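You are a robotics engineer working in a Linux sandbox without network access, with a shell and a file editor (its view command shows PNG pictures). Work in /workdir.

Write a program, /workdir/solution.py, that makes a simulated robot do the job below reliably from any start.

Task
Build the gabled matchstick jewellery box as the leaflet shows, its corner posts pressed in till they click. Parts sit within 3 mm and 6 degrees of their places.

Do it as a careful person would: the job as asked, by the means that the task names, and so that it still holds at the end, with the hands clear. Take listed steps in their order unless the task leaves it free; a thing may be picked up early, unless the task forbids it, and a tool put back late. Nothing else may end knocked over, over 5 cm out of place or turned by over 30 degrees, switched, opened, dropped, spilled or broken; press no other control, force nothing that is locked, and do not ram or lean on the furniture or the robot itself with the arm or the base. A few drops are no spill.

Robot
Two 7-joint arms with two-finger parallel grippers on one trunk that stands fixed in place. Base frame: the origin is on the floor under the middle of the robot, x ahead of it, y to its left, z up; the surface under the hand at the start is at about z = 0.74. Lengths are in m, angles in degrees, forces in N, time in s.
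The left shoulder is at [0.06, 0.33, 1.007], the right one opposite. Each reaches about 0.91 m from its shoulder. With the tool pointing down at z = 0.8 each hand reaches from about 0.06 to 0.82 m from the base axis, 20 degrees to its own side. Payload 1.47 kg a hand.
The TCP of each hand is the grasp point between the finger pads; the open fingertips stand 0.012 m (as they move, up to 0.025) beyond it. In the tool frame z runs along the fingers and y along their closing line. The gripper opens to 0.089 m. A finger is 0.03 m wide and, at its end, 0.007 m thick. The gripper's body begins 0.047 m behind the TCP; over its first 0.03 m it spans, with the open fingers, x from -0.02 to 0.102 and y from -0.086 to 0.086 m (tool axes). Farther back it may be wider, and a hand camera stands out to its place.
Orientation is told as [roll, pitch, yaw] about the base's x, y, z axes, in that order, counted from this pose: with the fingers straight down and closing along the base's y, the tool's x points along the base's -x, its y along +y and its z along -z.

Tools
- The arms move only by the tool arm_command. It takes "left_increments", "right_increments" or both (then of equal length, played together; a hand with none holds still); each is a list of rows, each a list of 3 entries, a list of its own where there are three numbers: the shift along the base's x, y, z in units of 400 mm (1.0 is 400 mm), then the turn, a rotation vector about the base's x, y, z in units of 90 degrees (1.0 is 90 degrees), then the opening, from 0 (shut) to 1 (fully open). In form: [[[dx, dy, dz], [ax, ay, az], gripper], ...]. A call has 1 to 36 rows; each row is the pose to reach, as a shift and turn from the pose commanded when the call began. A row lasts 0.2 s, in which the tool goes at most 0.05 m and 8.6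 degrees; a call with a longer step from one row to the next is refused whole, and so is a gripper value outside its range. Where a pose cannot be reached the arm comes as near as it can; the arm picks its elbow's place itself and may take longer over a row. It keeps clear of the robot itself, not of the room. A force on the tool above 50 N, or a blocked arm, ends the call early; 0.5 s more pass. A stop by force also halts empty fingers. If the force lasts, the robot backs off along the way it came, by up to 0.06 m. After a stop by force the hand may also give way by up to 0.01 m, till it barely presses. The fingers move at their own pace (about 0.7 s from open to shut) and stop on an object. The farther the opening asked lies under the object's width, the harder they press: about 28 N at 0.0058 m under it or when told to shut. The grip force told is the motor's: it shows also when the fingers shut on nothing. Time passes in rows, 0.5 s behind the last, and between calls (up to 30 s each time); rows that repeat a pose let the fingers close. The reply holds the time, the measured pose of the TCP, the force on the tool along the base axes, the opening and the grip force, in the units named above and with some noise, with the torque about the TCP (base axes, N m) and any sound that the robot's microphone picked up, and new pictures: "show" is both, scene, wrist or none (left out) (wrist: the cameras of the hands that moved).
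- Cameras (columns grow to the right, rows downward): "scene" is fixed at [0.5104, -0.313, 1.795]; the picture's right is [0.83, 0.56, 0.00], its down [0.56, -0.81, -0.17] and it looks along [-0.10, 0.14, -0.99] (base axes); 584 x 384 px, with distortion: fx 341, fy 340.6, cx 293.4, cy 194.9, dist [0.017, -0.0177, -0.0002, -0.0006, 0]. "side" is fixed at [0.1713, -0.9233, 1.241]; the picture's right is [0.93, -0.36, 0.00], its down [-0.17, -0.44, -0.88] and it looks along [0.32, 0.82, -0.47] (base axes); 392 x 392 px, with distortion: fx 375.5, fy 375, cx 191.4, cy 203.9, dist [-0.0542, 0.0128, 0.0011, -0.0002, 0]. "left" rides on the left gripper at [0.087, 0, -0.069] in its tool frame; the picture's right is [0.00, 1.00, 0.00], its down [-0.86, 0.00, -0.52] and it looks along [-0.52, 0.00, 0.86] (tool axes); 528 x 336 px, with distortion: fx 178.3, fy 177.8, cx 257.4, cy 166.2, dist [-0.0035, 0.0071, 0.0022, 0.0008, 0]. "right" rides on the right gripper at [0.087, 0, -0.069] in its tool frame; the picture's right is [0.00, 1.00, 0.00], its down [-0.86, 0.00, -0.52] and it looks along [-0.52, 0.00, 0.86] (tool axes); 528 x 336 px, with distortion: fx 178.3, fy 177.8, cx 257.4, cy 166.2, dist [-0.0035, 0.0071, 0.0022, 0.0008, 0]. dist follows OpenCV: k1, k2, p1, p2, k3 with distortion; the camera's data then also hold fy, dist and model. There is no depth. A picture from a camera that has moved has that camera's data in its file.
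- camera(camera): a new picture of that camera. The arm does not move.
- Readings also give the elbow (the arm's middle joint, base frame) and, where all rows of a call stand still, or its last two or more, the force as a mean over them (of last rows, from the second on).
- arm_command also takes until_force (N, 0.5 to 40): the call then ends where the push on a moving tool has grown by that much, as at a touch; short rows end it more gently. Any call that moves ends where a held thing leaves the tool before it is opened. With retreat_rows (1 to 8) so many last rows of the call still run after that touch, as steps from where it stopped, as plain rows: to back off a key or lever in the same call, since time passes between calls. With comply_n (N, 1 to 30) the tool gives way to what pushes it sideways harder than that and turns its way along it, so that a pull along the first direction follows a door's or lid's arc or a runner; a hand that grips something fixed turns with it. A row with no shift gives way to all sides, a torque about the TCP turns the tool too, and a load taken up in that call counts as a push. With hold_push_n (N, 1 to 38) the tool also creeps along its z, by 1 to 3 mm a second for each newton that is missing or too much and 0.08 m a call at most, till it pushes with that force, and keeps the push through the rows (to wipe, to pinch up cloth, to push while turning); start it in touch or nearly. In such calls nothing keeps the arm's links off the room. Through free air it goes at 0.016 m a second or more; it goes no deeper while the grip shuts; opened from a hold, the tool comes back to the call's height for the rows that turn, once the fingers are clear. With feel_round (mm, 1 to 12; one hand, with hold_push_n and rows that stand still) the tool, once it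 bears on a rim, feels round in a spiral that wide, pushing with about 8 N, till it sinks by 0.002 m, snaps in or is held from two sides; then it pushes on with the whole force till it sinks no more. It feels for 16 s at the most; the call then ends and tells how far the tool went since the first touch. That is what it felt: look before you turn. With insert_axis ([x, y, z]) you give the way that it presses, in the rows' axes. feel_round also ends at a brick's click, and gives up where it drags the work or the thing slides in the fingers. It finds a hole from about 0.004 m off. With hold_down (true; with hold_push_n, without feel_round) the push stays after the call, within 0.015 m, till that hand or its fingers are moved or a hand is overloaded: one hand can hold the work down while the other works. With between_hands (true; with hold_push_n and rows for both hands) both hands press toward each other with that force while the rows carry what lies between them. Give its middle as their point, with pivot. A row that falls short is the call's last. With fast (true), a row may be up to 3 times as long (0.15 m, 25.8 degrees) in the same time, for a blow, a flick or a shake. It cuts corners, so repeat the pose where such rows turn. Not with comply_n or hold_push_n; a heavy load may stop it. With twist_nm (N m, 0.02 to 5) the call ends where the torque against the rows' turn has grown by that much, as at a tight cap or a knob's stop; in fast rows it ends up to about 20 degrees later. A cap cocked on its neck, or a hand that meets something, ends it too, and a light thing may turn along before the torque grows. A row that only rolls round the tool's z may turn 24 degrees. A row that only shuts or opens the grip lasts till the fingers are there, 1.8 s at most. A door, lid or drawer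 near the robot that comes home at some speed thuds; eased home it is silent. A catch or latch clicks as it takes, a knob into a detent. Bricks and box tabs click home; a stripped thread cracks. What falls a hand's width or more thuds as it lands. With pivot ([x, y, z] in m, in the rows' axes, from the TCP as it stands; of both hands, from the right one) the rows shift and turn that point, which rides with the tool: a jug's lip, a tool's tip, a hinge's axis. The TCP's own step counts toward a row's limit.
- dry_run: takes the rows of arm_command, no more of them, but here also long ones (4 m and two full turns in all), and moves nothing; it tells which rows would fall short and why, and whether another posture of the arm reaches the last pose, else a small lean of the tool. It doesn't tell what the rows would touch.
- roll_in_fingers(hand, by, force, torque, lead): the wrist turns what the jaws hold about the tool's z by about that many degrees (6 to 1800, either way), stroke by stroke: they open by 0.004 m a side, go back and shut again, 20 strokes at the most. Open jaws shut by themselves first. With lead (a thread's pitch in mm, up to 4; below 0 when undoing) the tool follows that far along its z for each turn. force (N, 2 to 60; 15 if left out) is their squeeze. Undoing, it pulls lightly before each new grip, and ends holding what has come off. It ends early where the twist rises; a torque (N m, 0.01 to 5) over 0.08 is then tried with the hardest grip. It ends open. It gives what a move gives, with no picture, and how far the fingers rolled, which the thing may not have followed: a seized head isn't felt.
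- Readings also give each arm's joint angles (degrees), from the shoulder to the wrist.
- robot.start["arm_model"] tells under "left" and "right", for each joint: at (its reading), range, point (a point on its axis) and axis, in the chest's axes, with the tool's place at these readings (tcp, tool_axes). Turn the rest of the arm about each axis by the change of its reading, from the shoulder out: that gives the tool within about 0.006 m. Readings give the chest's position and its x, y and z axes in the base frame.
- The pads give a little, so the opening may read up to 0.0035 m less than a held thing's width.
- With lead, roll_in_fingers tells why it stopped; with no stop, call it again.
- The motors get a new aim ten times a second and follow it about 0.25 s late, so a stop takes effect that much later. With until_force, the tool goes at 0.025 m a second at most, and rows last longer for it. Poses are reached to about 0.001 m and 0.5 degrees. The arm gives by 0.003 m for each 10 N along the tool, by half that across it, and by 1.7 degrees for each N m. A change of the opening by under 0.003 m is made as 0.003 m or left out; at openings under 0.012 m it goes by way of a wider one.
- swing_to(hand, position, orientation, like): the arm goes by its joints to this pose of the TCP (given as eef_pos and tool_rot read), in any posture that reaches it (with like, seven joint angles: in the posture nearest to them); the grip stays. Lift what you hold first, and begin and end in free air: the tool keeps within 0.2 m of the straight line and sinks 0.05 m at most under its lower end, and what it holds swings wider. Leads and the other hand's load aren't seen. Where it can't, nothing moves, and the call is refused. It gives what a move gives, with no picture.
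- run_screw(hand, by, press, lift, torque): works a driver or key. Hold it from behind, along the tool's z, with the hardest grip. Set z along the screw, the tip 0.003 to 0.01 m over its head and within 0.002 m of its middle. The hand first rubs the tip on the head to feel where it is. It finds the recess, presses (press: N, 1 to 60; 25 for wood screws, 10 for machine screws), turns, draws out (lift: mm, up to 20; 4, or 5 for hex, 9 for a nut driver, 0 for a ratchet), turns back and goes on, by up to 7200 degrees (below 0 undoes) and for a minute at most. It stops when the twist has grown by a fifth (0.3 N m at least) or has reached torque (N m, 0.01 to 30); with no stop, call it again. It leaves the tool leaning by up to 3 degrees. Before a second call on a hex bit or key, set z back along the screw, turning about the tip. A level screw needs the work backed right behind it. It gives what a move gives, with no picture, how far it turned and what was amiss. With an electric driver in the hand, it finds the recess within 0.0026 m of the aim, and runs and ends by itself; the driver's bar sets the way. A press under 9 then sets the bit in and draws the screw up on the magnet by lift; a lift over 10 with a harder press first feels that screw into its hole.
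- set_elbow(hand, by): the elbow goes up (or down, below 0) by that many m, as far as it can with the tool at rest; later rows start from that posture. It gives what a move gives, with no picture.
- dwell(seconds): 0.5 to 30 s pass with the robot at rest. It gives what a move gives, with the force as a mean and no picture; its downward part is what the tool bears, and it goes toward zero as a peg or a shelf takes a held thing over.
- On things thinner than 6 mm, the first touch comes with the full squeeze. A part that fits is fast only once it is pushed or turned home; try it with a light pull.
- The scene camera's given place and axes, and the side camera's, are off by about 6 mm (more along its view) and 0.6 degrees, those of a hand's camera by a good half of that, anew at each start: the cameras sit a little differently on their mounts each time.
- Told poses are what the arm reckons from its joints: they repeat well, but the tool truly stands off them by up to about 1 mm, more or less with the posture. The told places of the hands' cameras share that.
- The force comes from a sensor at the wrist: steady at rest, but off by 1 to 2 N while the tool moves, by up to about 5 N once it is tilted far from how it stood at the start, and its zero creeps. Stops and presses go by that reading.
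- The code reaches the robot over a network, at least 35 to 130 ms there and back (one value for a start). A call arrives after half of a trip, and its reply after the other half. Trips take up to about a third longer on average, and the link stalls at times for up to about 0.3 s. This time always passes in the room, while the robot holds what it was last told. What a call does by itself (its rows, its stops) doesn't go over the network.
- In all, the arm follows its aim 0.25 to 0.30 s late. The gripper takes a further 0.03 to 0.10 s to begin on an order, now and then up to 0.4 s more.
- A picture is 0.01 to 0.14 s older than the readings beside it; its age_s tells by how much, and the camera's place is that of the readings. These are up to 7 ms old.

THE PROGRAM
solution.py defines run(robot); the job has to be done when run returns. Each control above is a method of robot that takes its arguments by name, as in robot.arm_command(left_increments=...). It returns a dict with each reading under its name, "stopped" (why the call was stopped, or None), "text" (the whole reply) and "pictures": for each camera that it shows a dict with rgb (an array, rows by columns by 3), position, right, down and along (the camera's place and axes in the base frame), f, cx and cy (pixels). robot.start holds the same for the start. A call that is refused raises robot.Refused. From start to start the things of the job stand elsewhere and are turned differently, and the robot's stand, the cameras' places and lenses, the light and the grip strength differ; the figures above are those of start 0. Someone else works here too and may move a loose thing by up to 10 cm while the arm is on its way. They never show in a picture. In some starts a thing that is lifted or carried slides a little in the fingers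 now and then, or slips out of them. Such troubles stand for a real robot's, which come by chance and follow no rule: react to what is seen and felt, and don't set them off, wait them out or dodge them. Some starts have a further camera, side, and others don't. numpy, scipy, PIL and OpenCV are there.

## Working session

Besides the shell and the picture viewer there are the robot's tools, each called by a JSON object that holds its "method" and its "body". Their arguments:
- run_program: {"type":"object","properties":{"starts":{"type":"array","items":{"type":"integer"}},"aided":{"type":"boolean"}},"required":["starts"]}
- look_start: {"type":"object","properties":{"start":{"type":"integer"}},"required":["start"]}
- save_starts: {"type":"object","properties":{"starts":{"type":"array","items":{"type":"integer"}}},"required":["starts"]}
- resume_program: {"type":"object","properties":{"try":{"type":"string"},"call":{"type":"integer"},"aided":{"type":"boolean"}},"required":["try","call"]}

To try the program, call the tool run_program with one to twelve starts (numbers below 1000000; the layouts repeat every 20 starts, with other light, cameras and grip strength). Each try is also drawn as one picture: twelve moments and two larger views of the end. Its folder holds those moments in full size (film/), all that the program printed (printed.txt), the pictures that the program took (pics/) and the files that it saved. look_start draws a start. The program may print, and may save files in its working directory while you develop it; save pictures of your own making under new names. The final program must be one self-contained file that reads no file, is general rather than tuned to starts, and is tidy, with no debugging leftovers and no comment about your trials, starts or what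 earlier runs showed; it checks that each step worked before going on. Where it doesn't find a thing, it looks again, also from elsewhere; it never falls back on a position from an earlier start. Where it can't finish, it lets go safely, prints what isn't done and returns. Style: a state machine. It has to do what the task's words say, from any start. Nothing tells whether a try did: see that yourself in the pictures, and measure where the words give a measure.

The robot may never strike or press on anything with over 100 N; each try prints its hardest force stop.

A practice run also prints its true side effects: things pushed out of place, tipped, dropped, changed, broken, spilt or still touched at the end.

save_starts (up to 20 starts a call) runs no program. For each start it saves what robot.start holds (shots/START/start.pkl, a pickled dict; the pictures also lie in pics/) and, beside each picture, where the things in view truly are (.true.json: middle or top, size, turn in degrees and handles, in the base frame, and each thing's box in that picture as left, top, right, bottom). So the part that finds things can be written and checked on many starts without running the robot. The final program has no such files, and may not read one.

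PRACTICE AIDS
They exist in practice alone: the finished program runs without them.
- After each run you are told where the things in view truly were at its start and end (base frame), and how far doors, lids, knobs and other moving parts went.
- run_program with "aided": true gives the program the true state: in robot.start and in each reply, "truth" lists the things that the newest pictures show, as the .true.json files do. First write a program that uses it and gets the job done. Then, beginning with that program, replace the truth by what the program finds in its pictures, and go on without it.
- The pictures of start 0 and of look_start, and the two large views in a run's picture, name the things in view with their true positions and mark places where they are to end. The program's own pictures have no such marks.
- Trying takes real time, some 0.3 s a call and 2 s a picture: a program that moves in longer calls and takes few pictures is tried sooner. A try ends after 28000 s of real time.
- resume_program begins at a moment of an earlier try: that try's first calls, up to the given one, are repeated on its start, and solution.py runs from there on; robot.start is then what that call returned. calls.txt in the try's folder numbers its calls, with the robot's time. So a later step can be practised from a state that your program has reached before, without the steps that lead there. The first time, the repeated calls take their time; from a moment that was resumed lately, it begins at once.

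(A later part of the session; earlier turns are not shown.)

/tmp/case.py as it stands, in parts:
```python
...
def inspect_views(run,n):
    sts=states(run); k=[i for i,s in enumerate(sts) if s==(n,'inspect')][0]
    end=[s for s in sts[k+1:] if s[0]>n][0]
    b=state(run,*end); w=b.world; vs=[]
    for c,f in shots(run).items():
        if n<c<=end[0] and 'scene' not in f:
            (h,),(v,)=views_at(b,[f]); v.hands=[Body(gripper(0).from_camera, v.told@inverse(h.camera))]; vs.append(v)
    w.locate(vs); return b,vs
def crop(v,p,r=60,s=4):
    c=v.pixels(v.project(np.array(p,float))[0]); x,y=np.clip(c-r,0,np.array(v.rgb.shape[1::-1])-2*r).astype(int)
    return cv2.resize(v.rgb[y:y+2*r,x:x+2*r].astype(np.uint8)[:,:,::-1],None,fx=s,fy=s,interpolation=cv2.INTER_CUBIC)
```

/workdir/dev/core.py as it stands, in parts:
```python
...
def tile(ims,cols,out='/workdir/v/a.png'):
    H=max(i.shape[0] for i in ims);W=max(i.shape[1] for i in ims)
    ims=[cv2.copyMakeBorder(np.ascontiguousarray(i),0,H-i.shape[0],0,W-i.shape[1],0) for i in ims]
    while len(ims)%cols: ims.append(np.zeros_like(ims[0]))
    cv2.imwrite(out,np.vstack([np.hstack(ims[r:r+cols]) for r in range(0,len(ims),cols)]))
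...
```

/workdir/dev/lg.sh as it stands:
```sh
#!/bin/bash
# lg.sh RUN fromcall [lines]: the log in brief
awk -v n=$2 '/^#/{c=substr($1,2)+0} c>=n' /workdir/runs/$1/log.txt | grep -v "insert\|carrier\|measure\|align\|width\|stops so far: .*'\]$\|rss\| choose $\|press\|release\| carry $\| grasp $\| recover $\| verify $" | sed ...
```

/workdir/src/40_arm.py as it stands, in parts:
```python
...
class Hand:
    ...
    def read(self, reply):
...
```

View /workdir/v/a.png

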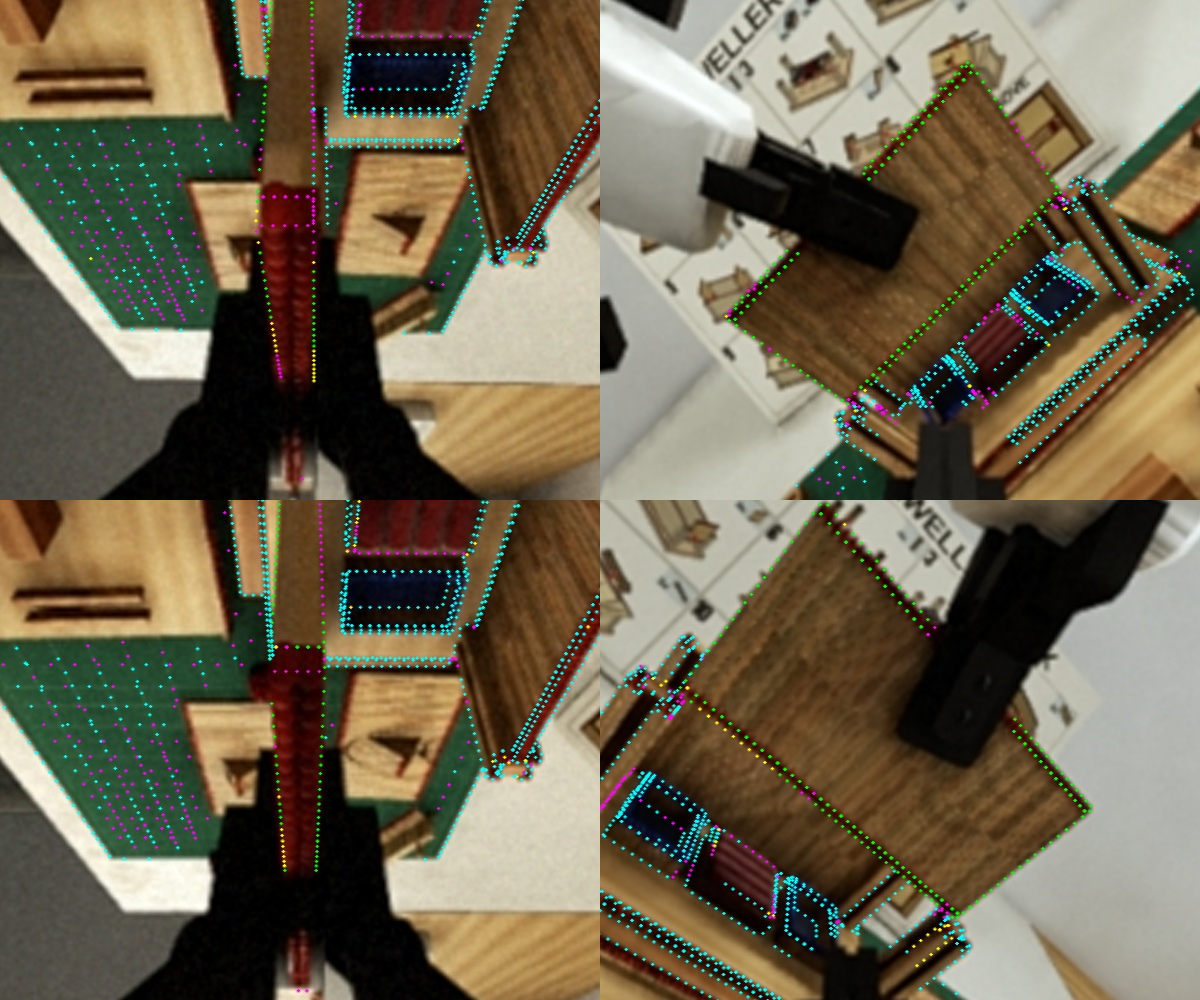

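```bash
cd /workdir && cat src/47_grasp.py
```

```text
# --------------------------------------------------------------------------
# Choosing a grip that works both where a part lies and where it is to go.
# --------------------------------------------------------------------------

BROAD, RUN_IN = 52, 42


class Grips:
    """The ways to take a kind of part: tool poses in its frame, with their widths and costs."""

    def __init__(self, kind):
        entries = []
        for number, (axis, region, aim, frame) in enumerate(kind.pinches):
            closing, one, two = np.roll(np.eye(3), -axis, 0)
            width = np.ptp(region.corners[:, axis])
            depths = np.arange(-3, 12, 0.75) if width > BROAD else np.arange(-6, 25, 1.5)
            shifts = np.array(list(itertools.product(range(-12, 13, 3), depths)))
            face = aim + np.mgrid[-45:45, -45:45].reshape(2, -1).T @ np.array([one, two])
            face = face[region.holds(face)] - aim
            ample = min(len(face), 350 if width > BROAD else 600)
            off_centre = np.linalg.norm((np.array(aim) - kind.pinches[0][2])[:2])
            for angle, flip in itertools.product(range(0, 360, 10), (1, -1)):
                along = turn(closing * angle) @ one
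                axes = np.column_stack([np.cross(flip * closing, along), flip * closing, along])
                across, depth = (face @ axes)[:, ::2].T[:, None] - shifts.T[:, :, None]
                pad = (np.abs(across) < 14.5) & (depth < -0.5) & (depth > -33)
                area = pad.sum(1)
                drift = np.linalg.norm(pad @ face / np.maximum(area, 1)[:, None], axis=1)
                cost = 4 * np.log(ample / np.clip(area, 1, ample)) + drift / 6
                cost += np.abs(shifts[:, 0]) / 20 + off_centre / 20 + 4 * (width > BROAD)
                for k in np.flatnonzero(area > 0.16 * ample):
                    tool = frame @ pose(aim + axes @ (shifts[k, 0], 0, shifts[k, 1] - gripper(width).tip), axes)
                    entries.append((cost[k], tool, width, number * 1000 + (angle + 1) * flip))
        entries.sort(key=lambda entry: entry[0])
        columns = [np.array(column) for column in zip(*entries)]
        free = by_width(columns[2], lambda rows, width: ~kind.holds(
            carry_all(columns[1][rows], gripper(width + 3.5).tips), 1.0).any(1))
        self.costs, self.tools, self.widths, self.groups = [column[free] for column in columns]


grips_of = functools.cache(Grips)


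def by_width(widths, test):
    """Runs a test on the rows of each width in turn."""
    passed = np.zeros(len(widths), bool)
    for width in np.unique(widths):
        passed[widths == width] = test(widths == width, width)
    return passed


def upward(kind, frame):
    """The way out for a part at this pose: square to the side that it rests on."""
    ways = np.vstack([(frame @ kind.likes)[:, :3, :3] @ rest[2] for rest in kind.rests])
    best = ways[ways[:, 2].argmax()]
    return best if 0.75 < best[2] < 0.998 else EZ


def standing_off(part, tool):
    """The pose from which the gripper makes its way in to the part."""
    return raised(tool, 25) if part.level else tool @ placed(z=-RUN_IN)


class Berth:
    """A part at a pose among the other things: which grips leave room for the gripper there, and reach it.

    The gripper comes straight down or, to a part that is tilted, in along its fingers.
    """

    PLAYS = (16, 11, 7)

    def __init__(self, kind, frame, relief, lift, tilted=False):
        self.kind, self.grips, self.frames = kind, grips_of(kind), frame @ kind.likes
        self.around, self.alone, self.lift, self.tilted = relief, Relief([Body(kind, frame)]), lift, tilted
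        self.leans = np.degrees(np.arccos(np.clip(-self.frames[:, 2, :3] @ self.grips.tools[:, :3, 2].T, -1, 1)))
        self.usable = (self.leans < 95) & (tilted | (np.abs(self.frames[:, 2, :3] @ self.grips.tools[:, :3, 1].T) < 0.32))
        like, grip = np.nonzero(self.usable)
        tools = self.frames[like] @ self.grips.tools[grip]
        self.usable[like, grip] = by_width(self.grips.widths[grip], lambda rows, width: (
            (relief.under(tools[rows], gripper(width + 1).tips, 1) > (0 if width > BROAD else 1.2))
            & self.clear(tools[rows], gripper(width + 8).tips, 2, 1.2)))

    def clear(self, tools, points, margin, headroom):
        """At which tool poses these points of the gripper stay clear, there and on the way there."""
        good = self.alone.under(tools @ placed(z=-RUN_IN * self.tilted), points, margin) > headroom
        for back in np.linspace(0, RUN_IN, 4) if self.tilted else (0,):
            good[good] = self.around.under(tools[good], points - back * EZ, margin) > headroom
            if self.tilted:
                local = carry_all(inverse(self.frames[0]) @ tools[good], points - back * EZ)
                good[good] = ~self.kind.holds(local, margin).any(1)
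        return good

    def play(self, tools, widths):
        """How much wider than the part the fingers can be opened at each pose; 0 where they do not fit."""
        plays = np.zeros(len(tools))
        for play in self.PLAYS:
            todo = np.flatnonzero(plays == 0)
            plays[todo] = play * by_width(widths[todo], lambda rows, width: (
                self.clear(tools[todo[rows]], gripper(width + play).fingers, 2, 1)
                & self.clear(tools[todo[rows]], gripper(width + play).bulk, 6, 3)))
        return plays

    def rate(self, hands, chosen, max_lean):
        """For each hand and grip, the cheapest way there: cost, pose of the part, joints and opening."""
        like, grip = np.nonzero(self.usable[:, chosen] & (self.leans[:, chosen] < max_lean))
        grip = chosen[grip]
        tools = self.frames[like] @ self.grips.tools[grip]
        plays = self.play(tools, self.grips.widths[grip])
        costs = (self.leans[like, grip] / 35) ** 2 + (self.PLAYS[0] - plays) / 10
        ways = {}
        for hand in hands:
            wrists = np.linalg.norm(tools[:, :3, 3] - 250 * tools[:, :3, 2] - hand.chain.shoulder, axis=1)
            rows = np.flatnonzero((plays > 0) & (wrists < 760))
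            if not len(rows):
                continue
            joints, good = hand.chain.solve(tools[rows])
            lifted, rises = hand.chain.solve(raised(tools[rows], self.lift), joints, 8)
            room = np.minimum(hand.chain.room(joints), hand.chain.room(lifted))
            good &= rises & (room > 3) & (self.around.under_arm(hand.chain, joints) > 0)
            totals = costs[rows] + (np.maximum(30 - room, 0) / 14) ** 2
            for k in sorted(np.flatnonzero(good), key=lambda k: -totals[k]):
                row = rows[k]
                ways[hand, grip[row]] = (totals[k], self.frames[like[row]], joints[k],
                                         self.grips.widths[grip[row]] + plays[row])
        return ways


class Plan:
    """A hand and a grip, with the part's pose, the joints and the opening at both ends."""

    def __init__(self, hand, grips, index, here, there):
        self.hand, self.grip, self.width = hand, grips.tools[index], grips.widths[index]
        self.key = (hand.name, grips.groups[index])
        self.cost = grips.costs[index] + here[0] + there[0] + np.abs(here[2] - there[2]).max() / 300
        self.pick, self.pick_joints, self.pick_opening = here[1:]
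        self.put, self.put_joints, self.put_opening = there[1:]


def shortlist(berths, max_lean, tries):
    """Of the grips that may suit all these berths, a few from each direction."""
    groups = berths[0].grips.groups
    chosen = np.flatnonzero(np.all([(b.usable & (b.leans < max_lean)).any(0) for b in berths], 0))
    ranks = np.zeros(len(chosen), int)
    for group in np.unique(groups[chosen]):
        rows = groups[chosen] == group
        ranks[rows] = np.arange(rows.sum())
    return chosen[np.isin(ranks, np.arange(tries) * np.arange(2, tries + 2))]


def direct(hands, source, target, banned):
    """The cheapest plan by which one hand takes a part from one berth to another, in a list, or None."""
    for max_lean, tries, enough in ((22, 3, 5), (52, 4, 8), (95, 12, np.inf)):
        here = source.rate(hands, shortlist((source, target), max_lean, tries), max_lean)
        there = target.rate({hand for hand, _ in here}, np.array(sorted({grip for _, grip in here}), int), max_lean)
        plans = [Plan(hand, source.grips, grip, here[hand, grip], there[hand, grip])
                 for hand, grip in there if (hand, grip) in here]
        best = min((plan for plan in plans if plan.key not in banned), key=lambda plan: plan.cost, default=None)
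        if best and best.cost < enough:
            return [best]
    return None


RELAY_PLAY, RELAY_BACK = 18, 140


def stays_clear(tools, width, shape, margin):
    """At which poses an open gripper can come in along its fingers without touching the shape."""
    points = np.vstack([gripper(width + RELAY_PLAY).fingers[::3], gripper(width + RELAY_PLAY).bulk[::2]])
    sweep = np.vstack([points - back * EZ for back in (0, 12, 30, 60)])
    return ~shape.holds(carry_all(tools, sweep), margin).any(1)


def meeting(hands, tools, relief):
    """A pose of a part in the air where both hands reach their grips on it, and their joints; or None."""
    rotations = Rotation.random(1500, random_state=0).as_matrix()
    ease = sum(rotations @ tool[:3, 2] @ unit(np.array([0.35, -0.65 * hand.side, -0.65]))
               for hand, tool in zip(hands, tools))
    middle = np.mean([tool[:3, 3] for tool in tools], 0)
    frames = np.array([pose((x, 0, z) - rotation @ middle, rotation) for z in (900, 980, 1050)
                       for rotation in rotations[np.argsort(-ease)[:40]] for x in (400, 480)])
    good, near, far = np.ones(len(frames), bool), [], []
    for hand, tool in zip(hands, tools):
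        joints, reached = hand.chain.solve(frames @ tool)
        drawn, leaves = hand.chain.solve(frames @ tool @ placed(z=-RELAY_BACK), joints, 12)
        good &= reached & leaves & (np.minimum(hand.chain.room(joints), hand.chain.room(drawn)) > 6)
        good &= (relief.under(frames @ tool, gripper(60).bulk, 12) > 50) & (relief.under_arm(hand.chain, joints) > 0)
        near.append(joints)
        far.append(drawn)
    for k in np.flatnonzero(good):
        close, away = [[hand.chain.balls(q[k], 60) for hand, q in zip(hands, postures)] for postures in (near, far)]
        arms = [hand.chain.balls(joints[k]) for hand, joints in zip(hands, near)]
        if all(apart(arms[a], close[b]) > 0 and apart(away[a], close[b]) > 10 for a, b in ((0, 1), (1, 0))):
            return frames[k], near[0][k], near[1][k]
    return None


def cheapest(ways, grips, count):
    """The hands and grips of the cheapest ways, no more than two from one direction."""
    chosen = {}
    for hand, grip in sorted(ways, key=lambda key: ways[key][0] + grips.costs[key[1]]):
        chosen.setdefault((hand, grips.groups[grip]), []).append((hand, grip))
    return [key for keys in chosen.values() for key in keys[:2]][:count]


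def relay(hands, source, target, banned):
    """Two plans: one hand picks the part up and holds it out, the other takes it on; or None."""
    kind, grips = source.kind, source.grips
    here, there = [berth.rate(hands, shortlist([berth], 60, 6), 60) for berth in (source, target)]
    takers = [(hand, grip) for hand, grip in cheapest(there, grips, 120)
              if stays_clear(grips.tools[grip][None], grips.widths[grip], kind, 0)[0]]
    pairs = []
    for giver, first in cheapest(here, grips, 40):
        seconds = np.array([grip for hand, grip in takers if hand is not giver], int)
        if (giver.name, grips.groups[first]) in banned or not len(seconds):
            continue
        taker = hands[giver is hands[0]]
        grip, width = grips.tools[first], grips.widths[first]
        for like in kind.likes[::1 + len(kind.likes) // 5] if stays_clear(grip[None], width, kind, 0)[0] else ():
            tools = inverse(grip) @ like @ grips.tools[seconds]
            free = by_width(grips.widths[seconds], lambda rows, other: stays_clear(
                tools[rows], other, gripper(width + RELAY_PLAY / 2), 6))
            pairs += [(here[giver, first][0] + there[taker, second][0] + grips.costs[[first, second]].sum(),
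                       giver, taker, first, second, like) for second in seconds[free]]
    for _, giver, taker, first, second, like in sorted(pairs, key=lambda pair: pair[0])[:90:3]:
        met = meeting((giver, taker), (grips.tools[first], like @ grips.tools[second]), source.around)
        if met:
            held_out = (0, met[0], met[1], grips.widths[first] + RELAY_PLAY)
            taken = (0, met[0] @ like, met[2], grips.widths[second] + RELAY_PLAY)
            return [Plan(giver, grips, first, here[giver, first], held_out),
                    Plan(taker, grips, second, taken, there[taker, second])]
    return None


def free_places(kind, relief):
    """Poses in which a part could be put down on the mat or the table, the usual way up first."""
    radius = np.linalg.norm(kind.high - kind.low) / 2
    room = relief.flat_room()
    cells = np.argwhere(room[::10, ::10] > 0.55 * radius) * 10
    merit = 8 * np.minimum(room[tuple(cells.T)] - radius, 40) - np.linalg.norm(cells + Relief.ORIGIN - (450, 0), axis=1)
    for _ in range(3 if len(cells) else 0):
        cell = cells[merit.argmax()]
        merit[np.linalg.norm(cells - cell, axis=1) < 120] = -np.inf
        for rest, yaw in itertools.product(kind.rests[kind.rack is not None:], (0, 90, 180, 270, 45, 135, 225, 315)):
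            rotation = turn(EZ * yaw) @ rest
            height = relief.heights[tuple(cell)] - (kind.corners @ rotation[2]).min()
            frame = pose(np.r_[cell + Relief.ORIGIN - rotation[:2] @ kind.middle, height], rotation)
            if relief.under(frame[None], kind.skin, 6)[0] > -0.5:
                yield frame
```

```bash
cd /workdir && sed -n '/^class Hand/,$p' src/40_arm.py
```

```text
class Hand:
    """One arm with its gripper and camera.

    tool:    the pose that the robot reports; aim is the one it was last told
    mount:   how the camera truly sits, from its told place
    shift:   takes reported poses to where the camera last saw them to be
    in_hand: the pose of the load in the tool's frame; it is expected near `gripped`, closely so if `firm`
    """

    def __init__(self, robot, name):
        self.robot, self.name = robot, name
        self.chain = Chain(robot.start, name)
        self.mount, self.shift = np.eye(4), np.eye(4)
        self.clicks = 0
        self.read(robot.start)
        self.aim = self.tool.copy()
        self.opening = self.width
        self.camera = inverse(self.tool) @ View(robot.start["pictures"][name]).told
        self.side = np.sign(self.chain.shoulder[1])
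        self.load = self.in_hand = self.gripped = self.firm = self.load_width = None
        self.tare()

    def read(self, reply):
        def reading(key):
            return np.array(reply[f"{self.name}_{key}"], float)

        axes = Rotation.from_euler("xyz", reading("tool_rot"), degrees=True).as_matrix() @ DOWNWARD
        self.tool = pose(reading("eef_pos") * 1000, axes)
        self.joints = reading("joint angles")
        self.wrench = np.r_[reading("contact_force"), reading("moment")]
        self.width = float(reading("width")) * 1000
        self.clicks += "snap" in reply["text"] or "click" in reply["text"]
        self.reply = reply

    def tare(self):
        self.zero = self.wrench

    @property
    def force(self):
        return (self.wrench - self.zero)[:3]

    @property
    def touching(self):
        """Whether the load bears on something, or would soon be turned in the fingers by it."""
        torque = (self.wrench - self.zero)[3:]
        return self.force[2] > 2.3 or abs(torque @ self.tool[:3, 1]) > 0.12 or np.linalg.norm(torque) > 0.35

    @property
    def seen(self):
        return self.shift @ self.tool

    def tool_for(self, frame):
        """The pose to tell the robot for the load to be at this one."""
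        return inverse(self.shift) @ frame @ inverse(self.in_hand)

    def outline(self):
        """Points on the gripper and on what it holds, in the tool's frame."""
        points = [gripper(self.width).fingers[::4], gripper(self.width).bulk]
        if self.load:
            points.append(carry(self.in_hand, self.load.shape.skin))
        return np.vstack(points)

    def glide(self, *goals, opening=None, stride=40.0, rest=0, **options):
        """Moves the tool straight through the goals; False if one of the options stopped it."""
        if opening is not None:
            self.opening = float(np.clip(opening, 0, FULL_OPENING))
        path, here = [], self.aim
        for goal in goals or [self.aim]:
            shift, spin = goal[:3, 3] - here[:3, 3], turn_of(goal[:3, :3] @ here[:3, :3].T)
            count = max(int(np.ceil(max(np.linalg.norm(shift) / stride, np.linalg.norm(spin) / 8.0))), 1)
            path += [pose(here[:3, 3] + shift * s, turn(spin * s) @ here[:3, :3])
                     for s in np.arange(1, count + 1) / count]
            here = goal
        path += path[-1:] * rest
        while path:
            spins = np.array([turn_of(p[:3, :3] @ self.aim[:3, :3].T) for p in path[:36]])
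            wide = np.flatnonzero(np.linalg.norm(spins, axis=1) > 160)
            count = wide[0] if len(wide) else len(spins)
            rows = [[((p[:3, 3] - self.aim[:3, 3]) / 400).tolist(), (spin / 90).tolist(), self.opening / FULL_OPENING]
                    for p, spin in zip(path[:count], spins)]
            self.read(self.robot.arm_command(**{self.name + "_increments": rows}, **options))
            self.aim, path = path[count - 1], path[count:]
            if self.reply["stopped"] or "out of reach" in self.reply["text"]:
                self.aim = self.tool.copy()
                self.check_load()
                if not (options and self.reply["stopped"]):
                    raise Balked(f"the {self.name} hand did not get where it was sent")
                return False
        self.check_load()
        return True

    @property
    def holding(self):
        return self.load is not None and abs(self.width - self.load_width) < min(2.5, self.load_width / 2)

    def check_load(self):
        if self.load and (not self.holding or "left the tool" in self.reply["text"]):
            raise Hitch(f"the {self.load.kind.name} has left the fingers")

    def hold(self, part, plan, firm):
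        """Shuts the fingers on the part; they centre it and square it between them."""
        slide = step_of(inverse(self.seen) @ part.pose @ plan.grip) * (1, 0, 1, 0, 1, 0)
        try:
            self.glide(opening=0, rest=2)
        except Balked:
            firm = False
            self.glide(rest=3)
        TRACE("width", self.width, plan.width)
        spans = [carry(inverse(plan.grip) @ frame, region.corners)[:, 1] for axis, region, _, frame in part.kind.pinches
                 if abs(frame[:3, axis] @ plan.grip[:3, 1]) > 0.99]
        span = min(spans, key=lambda span: abs(np.ptp(span) - self.width))
        if abs(self.width - np.ptp(span)) > min(2.5, 0.7 * plan.width):
            self.set_opening(plan.pick_opening)
            raise Hitch(f"the fingers did not close on the {part.kind.name}")
        self.gripped = self.in_hand = twist(slide) @ placed(y=-(span.min() + span.max()) / 2) @ inverse(plan.grip)
        self.load, self.load_width, self.firm = part, self.width, firm

    def let_go(self, opening):
        self.load.pose = self.seen @ self.in_hand
        self.load = None
        self.glide(opening=max(opening, 14), rest=1)

    def swing(self, goal, joints):
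        """Goes to the goal by the joints, in short swings; on long ones the robot may pick another posture.

        Where the robot refuses one, the tool glides that stretch instead and the result is False.
        """
        count = int(np.abs(joints - self.joints)[:6].max() // (14 if goal[2, 2] > -0.5 else 60)) + 1
        postures = np.linspace(self.joints, joints, count + 1)[1:]
        for tool, posture in zip([*self.chain.forward(postures)[0][:-1], goal], postures):
            angles = Rotation.from_matrix(tool[:3, :3] @ DOWNWARD).as_euler("xyz", degrees=True)
            try:
                self.read(self.robot.swing_to(hand=self.name, position=(tool[:3, 3] / 1000).tolist(),
                                              orientation=angles.tolist(), like=posture.tolist()))
            except self.robot.Refused:
                with contextlib.suppress(Balked):
                    self.glide(*self.chain.forward(np.linspace(self.joints, posture, 9)[1:6])[0])
                return False
            self.aim = self.tool.copy() if self.reply["stopped"] else tool
            self.check_load()
            if self.reply["stopped"]:
                raise Hitch(f"the {self.name} hand was stopped on its way")
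        return True

    def settle(self):
        self.read(self.robot.dwell(seconds=0.5))

    def set_opening(self, opening):
        if abs(opening - self.opening) > 1:
            self.glide(opening=opening, rest=1)

    def poise(self, goal):
        """Brings the tool exactly to the goal; only a move of some length, from above, lands that well."""
        corners = carry(self.in_hand, self.load.shape.corners)
        heights = carry(goal, corners)[:, 2]
        lowest = corners[heights < heights.min() + 3]
        for _ in range(4):
            self.glide(raised(goal, 3), goal, rest=1)
            miss = np.abs(carry(self.tool, lowest) - carry(goal, lowest))[:, :2].max()
            if miss < 0.35:
                return
            self.aim = self.aim @ twist(step_of(inverse(self.aim) @ self.tool) * (0.5 if miss < 0.8 else 1))

    def lower(self, depth, stride, **options):
        """Goes straight down, or up, in rows of this length."""
        return self.glide(raised(self.aim, -depth), stride=stride, **options)

    def bear_down(self, force, rows, **options):
        """Pushes down with a steady force."""
        self.glide(rest=rows - 1, hold_push_n=force, insert_axis=[0, 0, -1], **options)
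        self.aim = self.tool.copy()

    def ease(self):
        """Rises till the tool hardly pushes."""
        for _ in range(5):
            if self.force[2] < 2.5:
                return
            self.lower(-self.force[2] / 2.2, 4, rest=1)

    def withdraw(self, height):
        """Rises into free air."""
        self.lower(-height, 8, rest=1)
        self.aim = self.tool.copy()
```

```bash
cd /workdir && W=200 dev/lg.sh 030_start77 0 400 | grep -n "INJECT" ; W=200 dev/lg.sh 030_start77 0 400 | awk '/INJECT drop of dish/{f=1} f' | head -36; echo; W=200 dev/lg.sh 030_start63 0 400 | awk '/INJECT drop of dish/{f=1} f' | head -24
```

```text
17: INJECT drop of post at [520. 170. 890.] moving [ 4. -25. -1.]
31: INJECT drop of dish at [547. 5. 894.] moving [ 7. 17. 2.]
151: INJECT drop of cushion at [535. -5. 880.] moving [ 9. 7. -3.]
 INJECT drop of dish at [547. 5. 894.] moving [ 7. 17. 2.]
 #365 arm_command ['heard: thud']
 HITCH the dish has left the fingers
#370 1052s inspect 
#382 1117s survey 
#434 1254s inspect 
#451 1337s approach dish right cost 9.0 lean 24/60 w 34 open 50/50 at [563. 74. 774.] to [460. 180. 751.] STOP
 pick dish share 0.57 col 0.24 off [-0.32 -0.82 -0.07] [-0.05 1.61 0.31] true-seen [8.3 2.7 5.4] tilt 84 023_pick.jpg
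 #459 arm_command stopped in row 11 (right hand): the force on the tool changed by as mu []
 HITCH the fingers met something beside the dish
#462 1378s inspect 
#476 1414s approach dish right cost 9.4 lean 40/50 w 34 open 50/50 at [562. 75. 773.] to [460. 180. 751.] STOP
 pick dish share 0.61 col 0.29 off [ 0.21 -0.06 0. ] [ 0.36 0.42 -0.03] true-seen [8.7 0.9 6.3] tilt 90 024_pick.jpg
 #484 arm_command stopped in row 12 (right hand): the force on the tool changed by as mu []
 HITCH the fingers met something beside the dish
#487 1453s inspect 
#501 1501s approach dish right cost 10.0 lean 41/50 w 34 open 45/50 at [563. 76. 773.] to [460. 180. 751.] STOP
 pick dish share 0.60 col 0.34 off [-0.45 -0.13 -0. ] [-0.66 1.21 0.71] true-seen [8.4 1.8 6.3] tilt 90 025_pick.jpg
 #509 arm_command stopped in row 12 (right hand): the force on the tool changed by as mu []
 HITCH the fingers met something beside the dish
#512 1543s inspect 
#530 1596s approach dish right cost 10.0 lean 41/50 w 34 open 45/50 at [563. 75. 773.] to [460. 180. 751.] STOP
 pick dish share 0.68 col 0.75 off [ 0.06 -0. -0. ] [-0.2 0.16 -0.51] true-seen [8.1 1.8 6.3] tilt 90 026_pick.jpg
 #538 arm_command stopped in row 11 (right hand): the force on the tool changed by as mu []
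 HITCH the fingers met something beside the dish
#541 1631s inspect 
#555 1676s approach dish right cost 9.4 lean 32/60 w 34 open 50/50 at [561. 76. 773.] to [460. 180. 751.] STOP
 pick dish share 0.57 col 0.28 off [0.07 1.91 0.17] [-1.69 -0.45 -0.2 ] true-seen [8.7 0.2 6.2] tilt 90 027_pick.jpg
 #563 arm_command stopped in row 13 (right hand): the force on the tool changed by as mu []
 HITCH the fingers met something beside the dish
#566 1713s inspect 
#580 1758s approach dish right cost 9.5 lean 41/50 w 34 open 50/50 at [561. 76. 773.] to [460. 180. 751.] STOP
 pick dish share 0.73 col 0.76 off [-0.05 0.14 0. ] [-0.4 -0.06 -0.29] true-seen [8.8 1.8 6.1] tilt 90 028_pick.jpg
 #588 arm_command stopped in row 12 (right hand): the force on the tool changed by as mu []
 HITCH the fingers met something beside the dish
#591 1791s inspect 

 INJECT drop of dish at [569. 69. 905.] moving [0. 0. 0.]
 #437 arm_command ['heard: thud']
 HITCH the dish has left the fingers
#442 1277s inspect 
#454 1353s survey 
#506 1504s survey 
#554 1666s inspect 
#565 1747s survey 
#615 1942s survey 
#666 2170s survey 
#714 2277s inspect 
#726 2434s approach dish right cost 1.9 lean 31/82 w 34 open 50/52 at [749. -41. 770.] to [570. 70. 757.] RELAY
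#727 2545s approach dish right cost 2.0 lean 31/77 w 34 open 50/52 at [749. -41. 770.] to [570. 70. 757.] RELAY
#727 2615s approach dish right cost 1.9 lean 31/82 w 34 open 50/52 at [749. -41. 770.] to [570. 70. 757.] RELAY
#727 2679s approach dish right cost 2.3 lean 31/77 w 34 open 50/52 at [749. -41. 770.] to [570. 70. 757.] RELAY
#727 2737s approach dish right cost 2.7 lean 41/83 w 34 open 50/52 at [749. -41. 770.] to [570. 70. 757.] RELAY
 pick dish share 0.02 col -0.24 off [ 0.6 -0.12 -0.02] [-0.02 0.72 -0.44] 032_pick.jpg
#732 2768s inspect 
#748 2827s survey 
#799 3025s survey 
#849 3200s survey 
#849 3200s give_up 
#849 3200s finish 
END #851 3227s left ['dish', 'long wall', 'long wall', 'end wall', 'end wall', 'lid', 'gable', 'gable', 'roof panel', 'roof panel', 'ridge', 'finial', 'finial']
```

```bash
cd /workdir && cat dev/replay.py; sed -n '/^def overlay/,/^$/p;/^def tile/,/^$/p' dev/core.py; sed -n '/def levels/,/^$/p' src/45_space.py
```

```text
# offline access to the states and pictures of a dev run
exec(open('/workdir/dev/core.py').read())
import os
class FakeRobot:
    class Refused(Exception): pass
def _shared():
    d = {k: v for k, v in globals().items() if isinstance(v, Shape)}
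    d.update({'rack_' + k: v.rack for k, v in list(d.items()) if isinstance(v, Kind) and v.rack})
    d.update({'seat%d_%d' % (i, j): s for i, st in enumerate(LEAFLET) for j, s in enumerate(st)})
    d.update({'class_' + k: v for k, v in globals().items() if isinstance(v, type)})
    d['robot'] = FakeRobot()
    return d
def states(run): return sorted((int(f.split('_')[0]), f[:-4].split('_',1)[1]) for f in os.listdir(f'/workdir/runs/{run}/st'))
def state(run, n, name):
    d = _shared()
    class U(pickle.Unpickler):
        def persistent_load(self, k): return d[k]
    b = U(open(f'/workdir/runs/{run}/st/{n}_{name}.pkl', 'rb')).load()
    exec(open('/workdir/dev/upgrade.py').read(), globals(), dict(b=b))
    return b
def shots(run):
    fs=[f for f in sorted(glob.glob(f'/workdir/runs/{run}/pics/*.png'),key=lambda f:int(os.path.basename(f).split('_')[0])) if '/000_' not in f]
    cam=[int(l.split()[0]) for l in open(f'/workdir/runs/{run}/calls.txt') if l.split()[-1]=='camera']
    return dict(zip(cam[-len(fs):],fs))
def views_at(b, files):
    w=b.world; vs=[]
    for f in files:
        h=[h for h in w.hands if h.name in f][0]
        v=View(loadpic(f),h.mount); h.tool=v.told@inverse(h.camera); vs.append((h,v))
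    for h,v in vs:
        v.hands=[Body(gripper(g.width).from_camera if g is h else gripper(g.width),g.tool) for g in w.hands]
    return [h for h,v in vs],[v for h,v in vs]
def overlay(view,matches,scale=3,crop=None,found=True):
    im=cv2.resize(view.rgb.astype(np.uint8)[:,:,::-1],None,fx=scale,fy=scale,interpolation=cv2.INTER_CUBIC)
    for m in matches:
        if m['view'] is not view: continue
        r,_,P=misfit(m);pl=view.project(P)[0]
        a=(view.pixels(pl)+0.5)*scale-0.5;b=(view.pixels(pl-r[:,None]*m['normal'])+0.5)*scale-0.5
        for p,q,w,rr in zip(a,b,m['weight'],r):
            col=(255,0,255) if w<0.3 else (255,255,0) if abs(rr)<0.9 else (0,255,255)
            cv2.circle(im,tuple(np.round(p*16).astype(int)),16,col,-1,cv2.LINE_AA,4)
            if w>=0.3 and found: cv2.line(im,tuple(np.round(p*16).astype(int)),tuple(np.round(q*16).astype(int)),col,1,cv2.LINE_AA,4)
    if crop: im=im[int(crop[1]*scale):int(crop[3]*scale),int(crop[0]*scale):int(crop[2]*scale)]
    return im
def render(view,bodies,step=1):
    H,W=view.rgb.shape[:2]
    u,v=np.meshgrid(np.arange(0,W,step),np.arange(0,H,step))
    K=np.array([[view.scale[0],0,view.centre[0]],[0,view.scale[1],view.centre[1]],[0,0,1]])
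    pl=cv2.undistortPoints(np.c_[u.ravel(),v.ravel()].astype(float)[:,None],K,view.dist).reshape(u.shape+(2,))*view.f
    return draw(view,pl,bodies)[0].astype(np.uint8)[:,:,::-1]
def tile(ims,cols,out='/workdir/v/a.png'):
def tile(ims,cols,out='/workdir/v/a.png'):
    H=max(i.shape[0] for i in ims);W=max(i.shape[1] for i in ims)
    H=max(i.shape[0] for i in ims);W=max(i.shape[1] for i in ims)
    ims=[cv2.copyMakeBorder(np.ascontiguousarray(i),0,H-i.shape[0],0,W-i.shape[1],0) for i in ims]
    ims=[cv2.copyMakeBorder(np.ascontiguousarray(i),0,H-i.shape[0],0,W-i.shape[1],0) for i in ims]
    while len(ims)%cols: ims.append(np.zeros_like(ims[0]))
    while len(ims)%cols: ims.append(np.zeros_like(ims[0]))
    cv2.imwrite(out,np.vstack([np.hstack(ims[r:r+cols]) for r in range(0,len(ims),cols)]))
    cv2.imwrite(out,np.vstack([np.hstack(ims[r:r+cols]) for r in range(0,len(ims),cols)]))
def unproj(view,uv):
def unproj(view,uv):
    K=np.array([[view.scale[0],0,view.centre[0]],[0,view.scale[1],view.centre[1]],[0,0,1]])
    K=np.array([[view.scale[0],0,view.centre[0]],[0,view.scale[1],view.centre[1]],[0,0,1]])
    return cv2.undistortPoints(np.array(uv,float).reshape(-1,1,2),K,view.dist).reshape(-1,2)*view.f
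    return cv2.undistortPoints(np.array(uv,float).reshape(-1,1,2),K,view.dist).reshape(-1,2)*view.f
def onplane(view,uv,axis,val):
def onplane(view,uv,axis,val):
    d=view.rays(unproj(view,uv));return view.eye+d*((val-view.eye[axis])/d[:,axis])[:,None]
    d=view.rays(unproj(view,uv));return view.eye+d*((val-view.eye[axis])/d[:,axis])[:,None]
def tri(obs):
def tri(obs):
    A=np.zeros((3,3));b=np.zeros(3)
    A=np.zeros((3,3));b=np.zeros(3)
    for v,uv in obs:
    for v,uv in obs:
        d=unit(v.rays(unproj(v,uv))[0]);M=np.eye(3)-np.outer(d,d);A+=M;b+=M@v.eye
        d=unit(v.rays(unproj(v,uv))[0]);M=np.eye(3)-np.outer(d,d);A+=M;b+=M@v.eye
    return np.linalg.solve(A,b)
    return np.linalg.solve(A,b)
def ortho(view,frame,xr,yr,res):
def ortho(view,frame,xr,yr,res):
    xs=np.arange(xr[0],xr[1],res);ys=np.arange(yr[1],yr[0],-res)
    xs=np.arange(xr[0],xr[1],res);ys=np.arange(yr[1],yr[0],-res)
    X,Y=np.meshgrid(xs,ys);P=carry(frame,np.stack([X,Y,0*X],-1))
    X,Y=np.meshgrid(xs,ys);P=carry(frame,np.stack([X,Y,0*X],-1))
    im=np.clip(view.colours(view.project(P)[0]),0,255).astype(np.uint8)[:,:,::-1].copy()
    im=np.clip(view.colours(view.project(P)[0]),0,255).astype(np.uint8)[:,:,::-1].copy()
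    st=5 if res<0.12 else 10 if res<0.3 else 20
    st=5 if res<0.12 else 10 if res<0.3 else 20
    for x in np.arange(np.ceil(xr[0]/st)*st,xr[1],st):
    for x in np.arange(np.ceil(xr[0]/st)*st,xr[1],st):
        c=int(round((x-xr[0])/res));cv2.line(im,(c,0),(c,8),(255,255,0));cv2.putText(im,'%d'%x,(c-8,20),0,0.35,(255,255,0),1)
        c=int(round((x-xr[0])/res));cv2.line(im,(c,0),(c,8),(255,255,0));cv2.putText(im,'%d'%x,(c-8,20),0,0.35,(255,255,0),1)
        for y in np.arange(np.ceil(yr[0]/st)*st,yr[1],st): cv2.circle(im,(c,int(round((yr[1]-y)/res))),1,(255,255,0),-1)
        for y in np.arange(np.ceil(yr[0]/st)*st,yr[1],st): cv2.circle(im,(c,int(round((yr[1]-y)/res))),1,(255,255,0),-1)
    for y in np.arange(np.ceil(yr[0]/st)*st,yr[1],st):
    for y in np.arange(np.ceil(yr[0]/st)*st,yr[1],st):
        r=int(round((yr[1]-y)/res));cv2.line(im,(0,r),(8,r),(255,255,0));cv2.putText(im,'%d'%y,(10,r+4),0,0.35,(255,255,0),1)
        r=int(round((yr[1]-y)/res));cv2.line(im,(0,r),(8,r),(255,255,0));cv2.putText(im,'%d'%y,(10,r+4),0,0.35,(255,255,0),1)
    return im
    return im
    def levels(self, centre, reach):
        """The heights round a spot that offer the most room to lie on."""
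        first, last = np.clip([centre[:2] - reach - self.ORIGIN, centre[:2] + reach - self.ORIGIN], 0, self.SIZE).astype(int)
        heights = self.heights[first[0]:last[0], first[1]:last[1]].ravel()
        levels = [TABLE_HEIGHT, BOARD_HEIGHT]
        for _ in range(4):
            heights = heights[np.abs(heights[:, None] - levels).min(1) > 3.5]
            if len(heights) > 800:
                levels.append(float(np.bincount(np.round(heights).astype(int)).argmax()))
        return levels
```

```bash
cd /workdir && cat > /tmp/a.py <<'E'
exec(open('/tmp/case.py').read())
ims=[]
for run,n,p in (('030_start77',370,(571,77,780)),('030_start63',442,(561,95,779))):
    b,vs=inspect_views(run,n)
    print(run,len(vs),[ (np.round(v.eye)) for v in vs])
    ims+=[crop(v,p,50,4) for v in vs]
    while len(ims)%3: ims.append(ims[-1]*0)
tile(ims,3)
E
python3 /tmp/a.py; W=200 dev/lg.sh 030_start65 0 400 | awk '/INJECT drop of cushion/{f=1} f' | head -14; W=200 dev/lg.sh 030_start67 0 400 | awk '/INJECT drop of (cushion|dish)/{f=1} f' | head -50
```

```text
030_start77 3 [array([554.,  99., 980.]), array([486.,  65., 979.]), array([517., -35., 979.])]
030_start63 3 [array([ 600.,  130., 1010.]), array([497., 104., 970.]), array([536.,   5., 970.])]
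 INJECT drop of cushion at [445. -55. 879.] moving [10. 9. 2.]
 HITCH the cushion has left the fingers
#469 1475s inspect 
#482 1531s survey 
#534 1688s survey 
#583 1831s inspect 
#596 1922s survey 
#647 2064s inspect 
#660 2333s drag 
#660 2333s shove 
 shove right cushion [683.93 -55.95 789.58] [ -46.59 -173.87 0. ] [ 0.33 -0.09 -0.94]
 #666 arm_command stopped in row 3 (right hand): the force on the tool changed by as muc []
#667 2367s inspect 
#681 2457s survey 
 INJECT drop of dish at [569. -34. 897.] moving [ 1. 22. 2.]
 #380 arm_command ['heard: thud']
 HITCH the dish has left the fingers
#385 1020s inspect 
#399 1088s survey 
#448 1250s approach cushion left cost 4.3 lean 0/0 w 50 open 66/66 at [ 381. -183. 762.] to [568. -24. 757.]
 pick cushion share 0.57 col 0.87 off [0.08 0.27 0.01] [-0. 0. -0.22] true-seen [ 1.2 -0.2 0.7] tilt 0 022_pick.jpg
 INJECT drop of cushion at [555. -39. 897.] moving [ 8. 10. 2.]
 HITCH the cushion has left the fingers
#468 1317s inspect 
#483 1396s survey 
#536 1611s survey 
#587 1905s survey 
#636 2139s inspect 
#649 2221s survey 
#700 2430s approach dish left cost 11.0 lean 24/70 w 50 open 66/66 at [578. -24. 780.] to [ 420. -200. 751.] STOP
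 pick dish share 0.89 col 0.58 off [-0.55 0.39 0.02] [ 0.72 -0.58 -0.08] true-seen [1. 0.2 0. ] tilt 89 023_pick.jpg
#742 2560s inspect 
 #743 arm_command ['left hand out of reach, approached as far as the arm can: row 4 (row 4: the arm would meet the other arm; short by 0.034 m and 0.0 degrees)']
 HITCH the left hand did not get where it was sent
#745 2565s survey 
 REFUSED swing_to it found no way there; nothing moved
 REFUSED swing_to it found no way there; nothing moved
 REFUSED swing_to it found no way there; nothing moved
 REFUSED swing_to it found no way there; nothing moved
 REFUSED swing_to it found no way there; nothing moved
 REFUSED swing_to it found no way there; nothing moved
 REFUSED swing_to it found no way there; nothing moved
 REFUSED swing_to it found no way there; nothing moved
 REFUSED swing_to it found no way there; nothing moved
 REFUSED swing_to it found no way there; nothing moved
 REFUSED swing_to it found no way there; nothing moved
 REFUSED swing_to it found no way there; nothing moved
 HITCH the left hand did not get where it was sent
#761 2586s survey 
#761 2586s give_up 
#761 2586s finish 
 REFUSED swing_to it found no way there; nothing moved
 REFUSED swing_to it found no way there; nothing moved
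 REFUSED swing_to it found no way there; nothing moved
 REFUSED swing_to it found no way there; nothing moved
 REFUSED swing_to it found no way there; nothing moved
 REFUSED swing_to it found no way there; nothing moved
 REFUSED swing_to it found no way there; nothing moved
 REFUSED swing_to it found no way there; nothing moved
 REFUSED swing_to it found no way there; nothing moved
 REFUSED swing_to it found no way there; nothing moved
 REFUSED swing_to it found no way there; nothing moved
 REFUSED swing_to it found no way there; nothing moved
 HITCH the left hand did not get where it was sent
```

View /workdir/v/a.png

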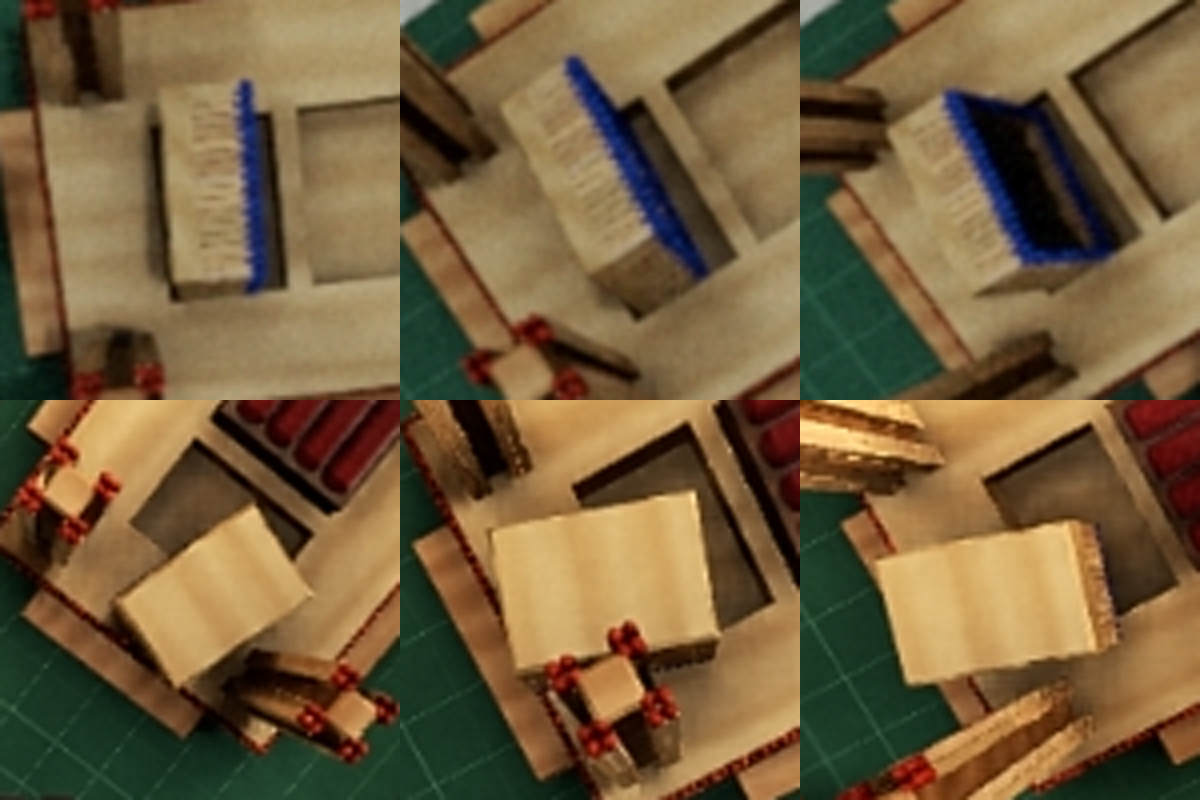

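```bash
cd /workdir && W=200 dev/lg.sh 030_start65 660 40; cat > /tmp/a.py <<'E'
exec(open('/tmp/case.py').read())
ims=[]
for run,n,p in (('030_start65',469,(445,-55,770)),('030_start67',468,(555,-39,779))):
    b,vs=inspect_views(run,n)
    print(run,len(vs),[ (np.round(v.eye)) for v in vs])
    ims+=[crop(v,p,133,1.5) for v in vs]
    while len(ims)%3: ims.append(ims[-1]*0)
tile(ims,3)
E
python3 /tmp/a.py
```

```text
#660 2333s drag 
#660 2333s shove 
 shove right cushion [683.93 -55.95 789.58] [ -46.59 -173.87 0. ] [ 0.33 -0.09 -0.94]
 #666 arm_command stopped in row 3 (right hand): the force on the tool changed by as muc []
#667 2367s inspect 
#681 2457s survey 
#731 2637s survey 
#780 2740s inspect 
#792 2799s survey 
#843 2915s inspect 
#857 3137s drag 
#857 3137s shove 
 shove left cushion [693.85 -57.02 788.54] [-53.03 -53.03 0. ] [ 0.24 -0.24 -0.94]
 #865 arm_command stopped in row 3 (left hand): the force on the tool changed by as much []
#866 3175s inspect 
#880 3272s approach cushion right cost 1.7 lean 15/85 w 44 open 60/62 at [742. -94. 760.] to [519. 25. 757.] RELAY
 pick cushion share 0.01 col 0.06 off [-0.72 0.37 -0. ] [ 0.03 -0.53 -0.68] 027_pick.jpg
 #887 arm_command stopped in row 6 (right hand): the force on the tool changed by as muc []
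 HITCH the fingers met something beside the cushion
#890 3307s inspect 
#904 3375s approach cushion right cost 2.0 lean 17/89 w 44 open 60/62 at [761. -53. 762.] to [519. 25. 757.] RELAY
#905 3457s approach cushion right cost 1.8 lean 17/77 w 44 open 60/62 at [761. -53. 762.] to [519. 25. 757.] RELAY
#905 3494s approach cushion right cost 1.7 lean 17/77 w 44 open 60/62 at [761. -53. 762.] to [519. 25. 757.] RELAY
#905 3523s approach cushion right cost 2.2 lean 17/93 w 44 open 60/62 at [761. -53. 762.] to [519. 25. 757.] RELAY
#905 3558s approach cushion right cost 1.8 lean 17/85 w 44 open 60/62 at [761. -53. 762.] to [519. 25. 757.] RELAY
 pick cushion share 0.02 col 0.19 off [-0.13 -0.15 -0.01] [-0.07 0.31 -0.79] 028_pick.jpg
 #911 arm_command stopped in row 7 (right hand): the force on the tool changed by as muc []
 HITCH the fingers met something beside the cushion
#914 3590s inspect 
#928 3642s approach cushion left cost 10.8 lean 50/40 w 44 open 60/60 at [772. 45. 751.] to [ 329. -130. 776.] STOP
#930 3695s approach cushion left cost 10.8 lean 50/40 w 44 open 60/60 at [772. 45. 751.] to [ 329. -130. 776.] STOP
#930 3722s approach cushion left cost 10.9 lean 40/50 w 44 open 60/60 at [772. 45. 751.] to [ 329. -130. 776.] STOP
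#930 3748s approach cushion left cost 10.9 lean 40/50 w 44 open 60/60 at [772. 45. 751.] to [ 329. -130. 776.] STOP
#930 3775s approach cushion left cost 10.9 lean 40/50 w 44 open 60/60 at [772. 45. 751.] to [ 329. -130. 776.] STOP
#930 3801s approach cushion left cost 10.9 lean 40/50 w 44 open 60/60 at [772. 45. 751.] to [ 329. -130. 776.] STOP
#930 3829s approach cushion left cost 3.6 lean 20/20 w 50 open 66/66 at [772. 45. 751.] to [ 340. -130. 774.] STOP
#931 3882s approach cushion left cost 3.6 lean 20/20 w 50 open 66/66 at [772. 45. 751.] to [ 340. -130. 774.] STOP
#931 3914s approach cushion left cost 3.8 lean 20/20 w 50 open 66/66 at [772. 45. 751.] to [ 340. -130. 774.] STOP
#931 3942s approach cushion left cost 4.2 lean 20/20 w 50 open 66/66 at [772. 45. 751.] to [ 340. -130. 774.] STOP
#931 3974s approach cushion right cost 4.9 lean 30/30 w 50 open 66/66 at [772. 45. 751.] to [ 340. -130. 774.] STOP
030_start65 3 [array([ 415.,   10., 1020.]), array([ 390.,  -94., 1021.]), array([ 497., -104., 1020.])]
030_start67 3 [array([506.,  11., 972.]), array([520., -95., 972.]), array([ 622.,  -68., 1012.])]
```

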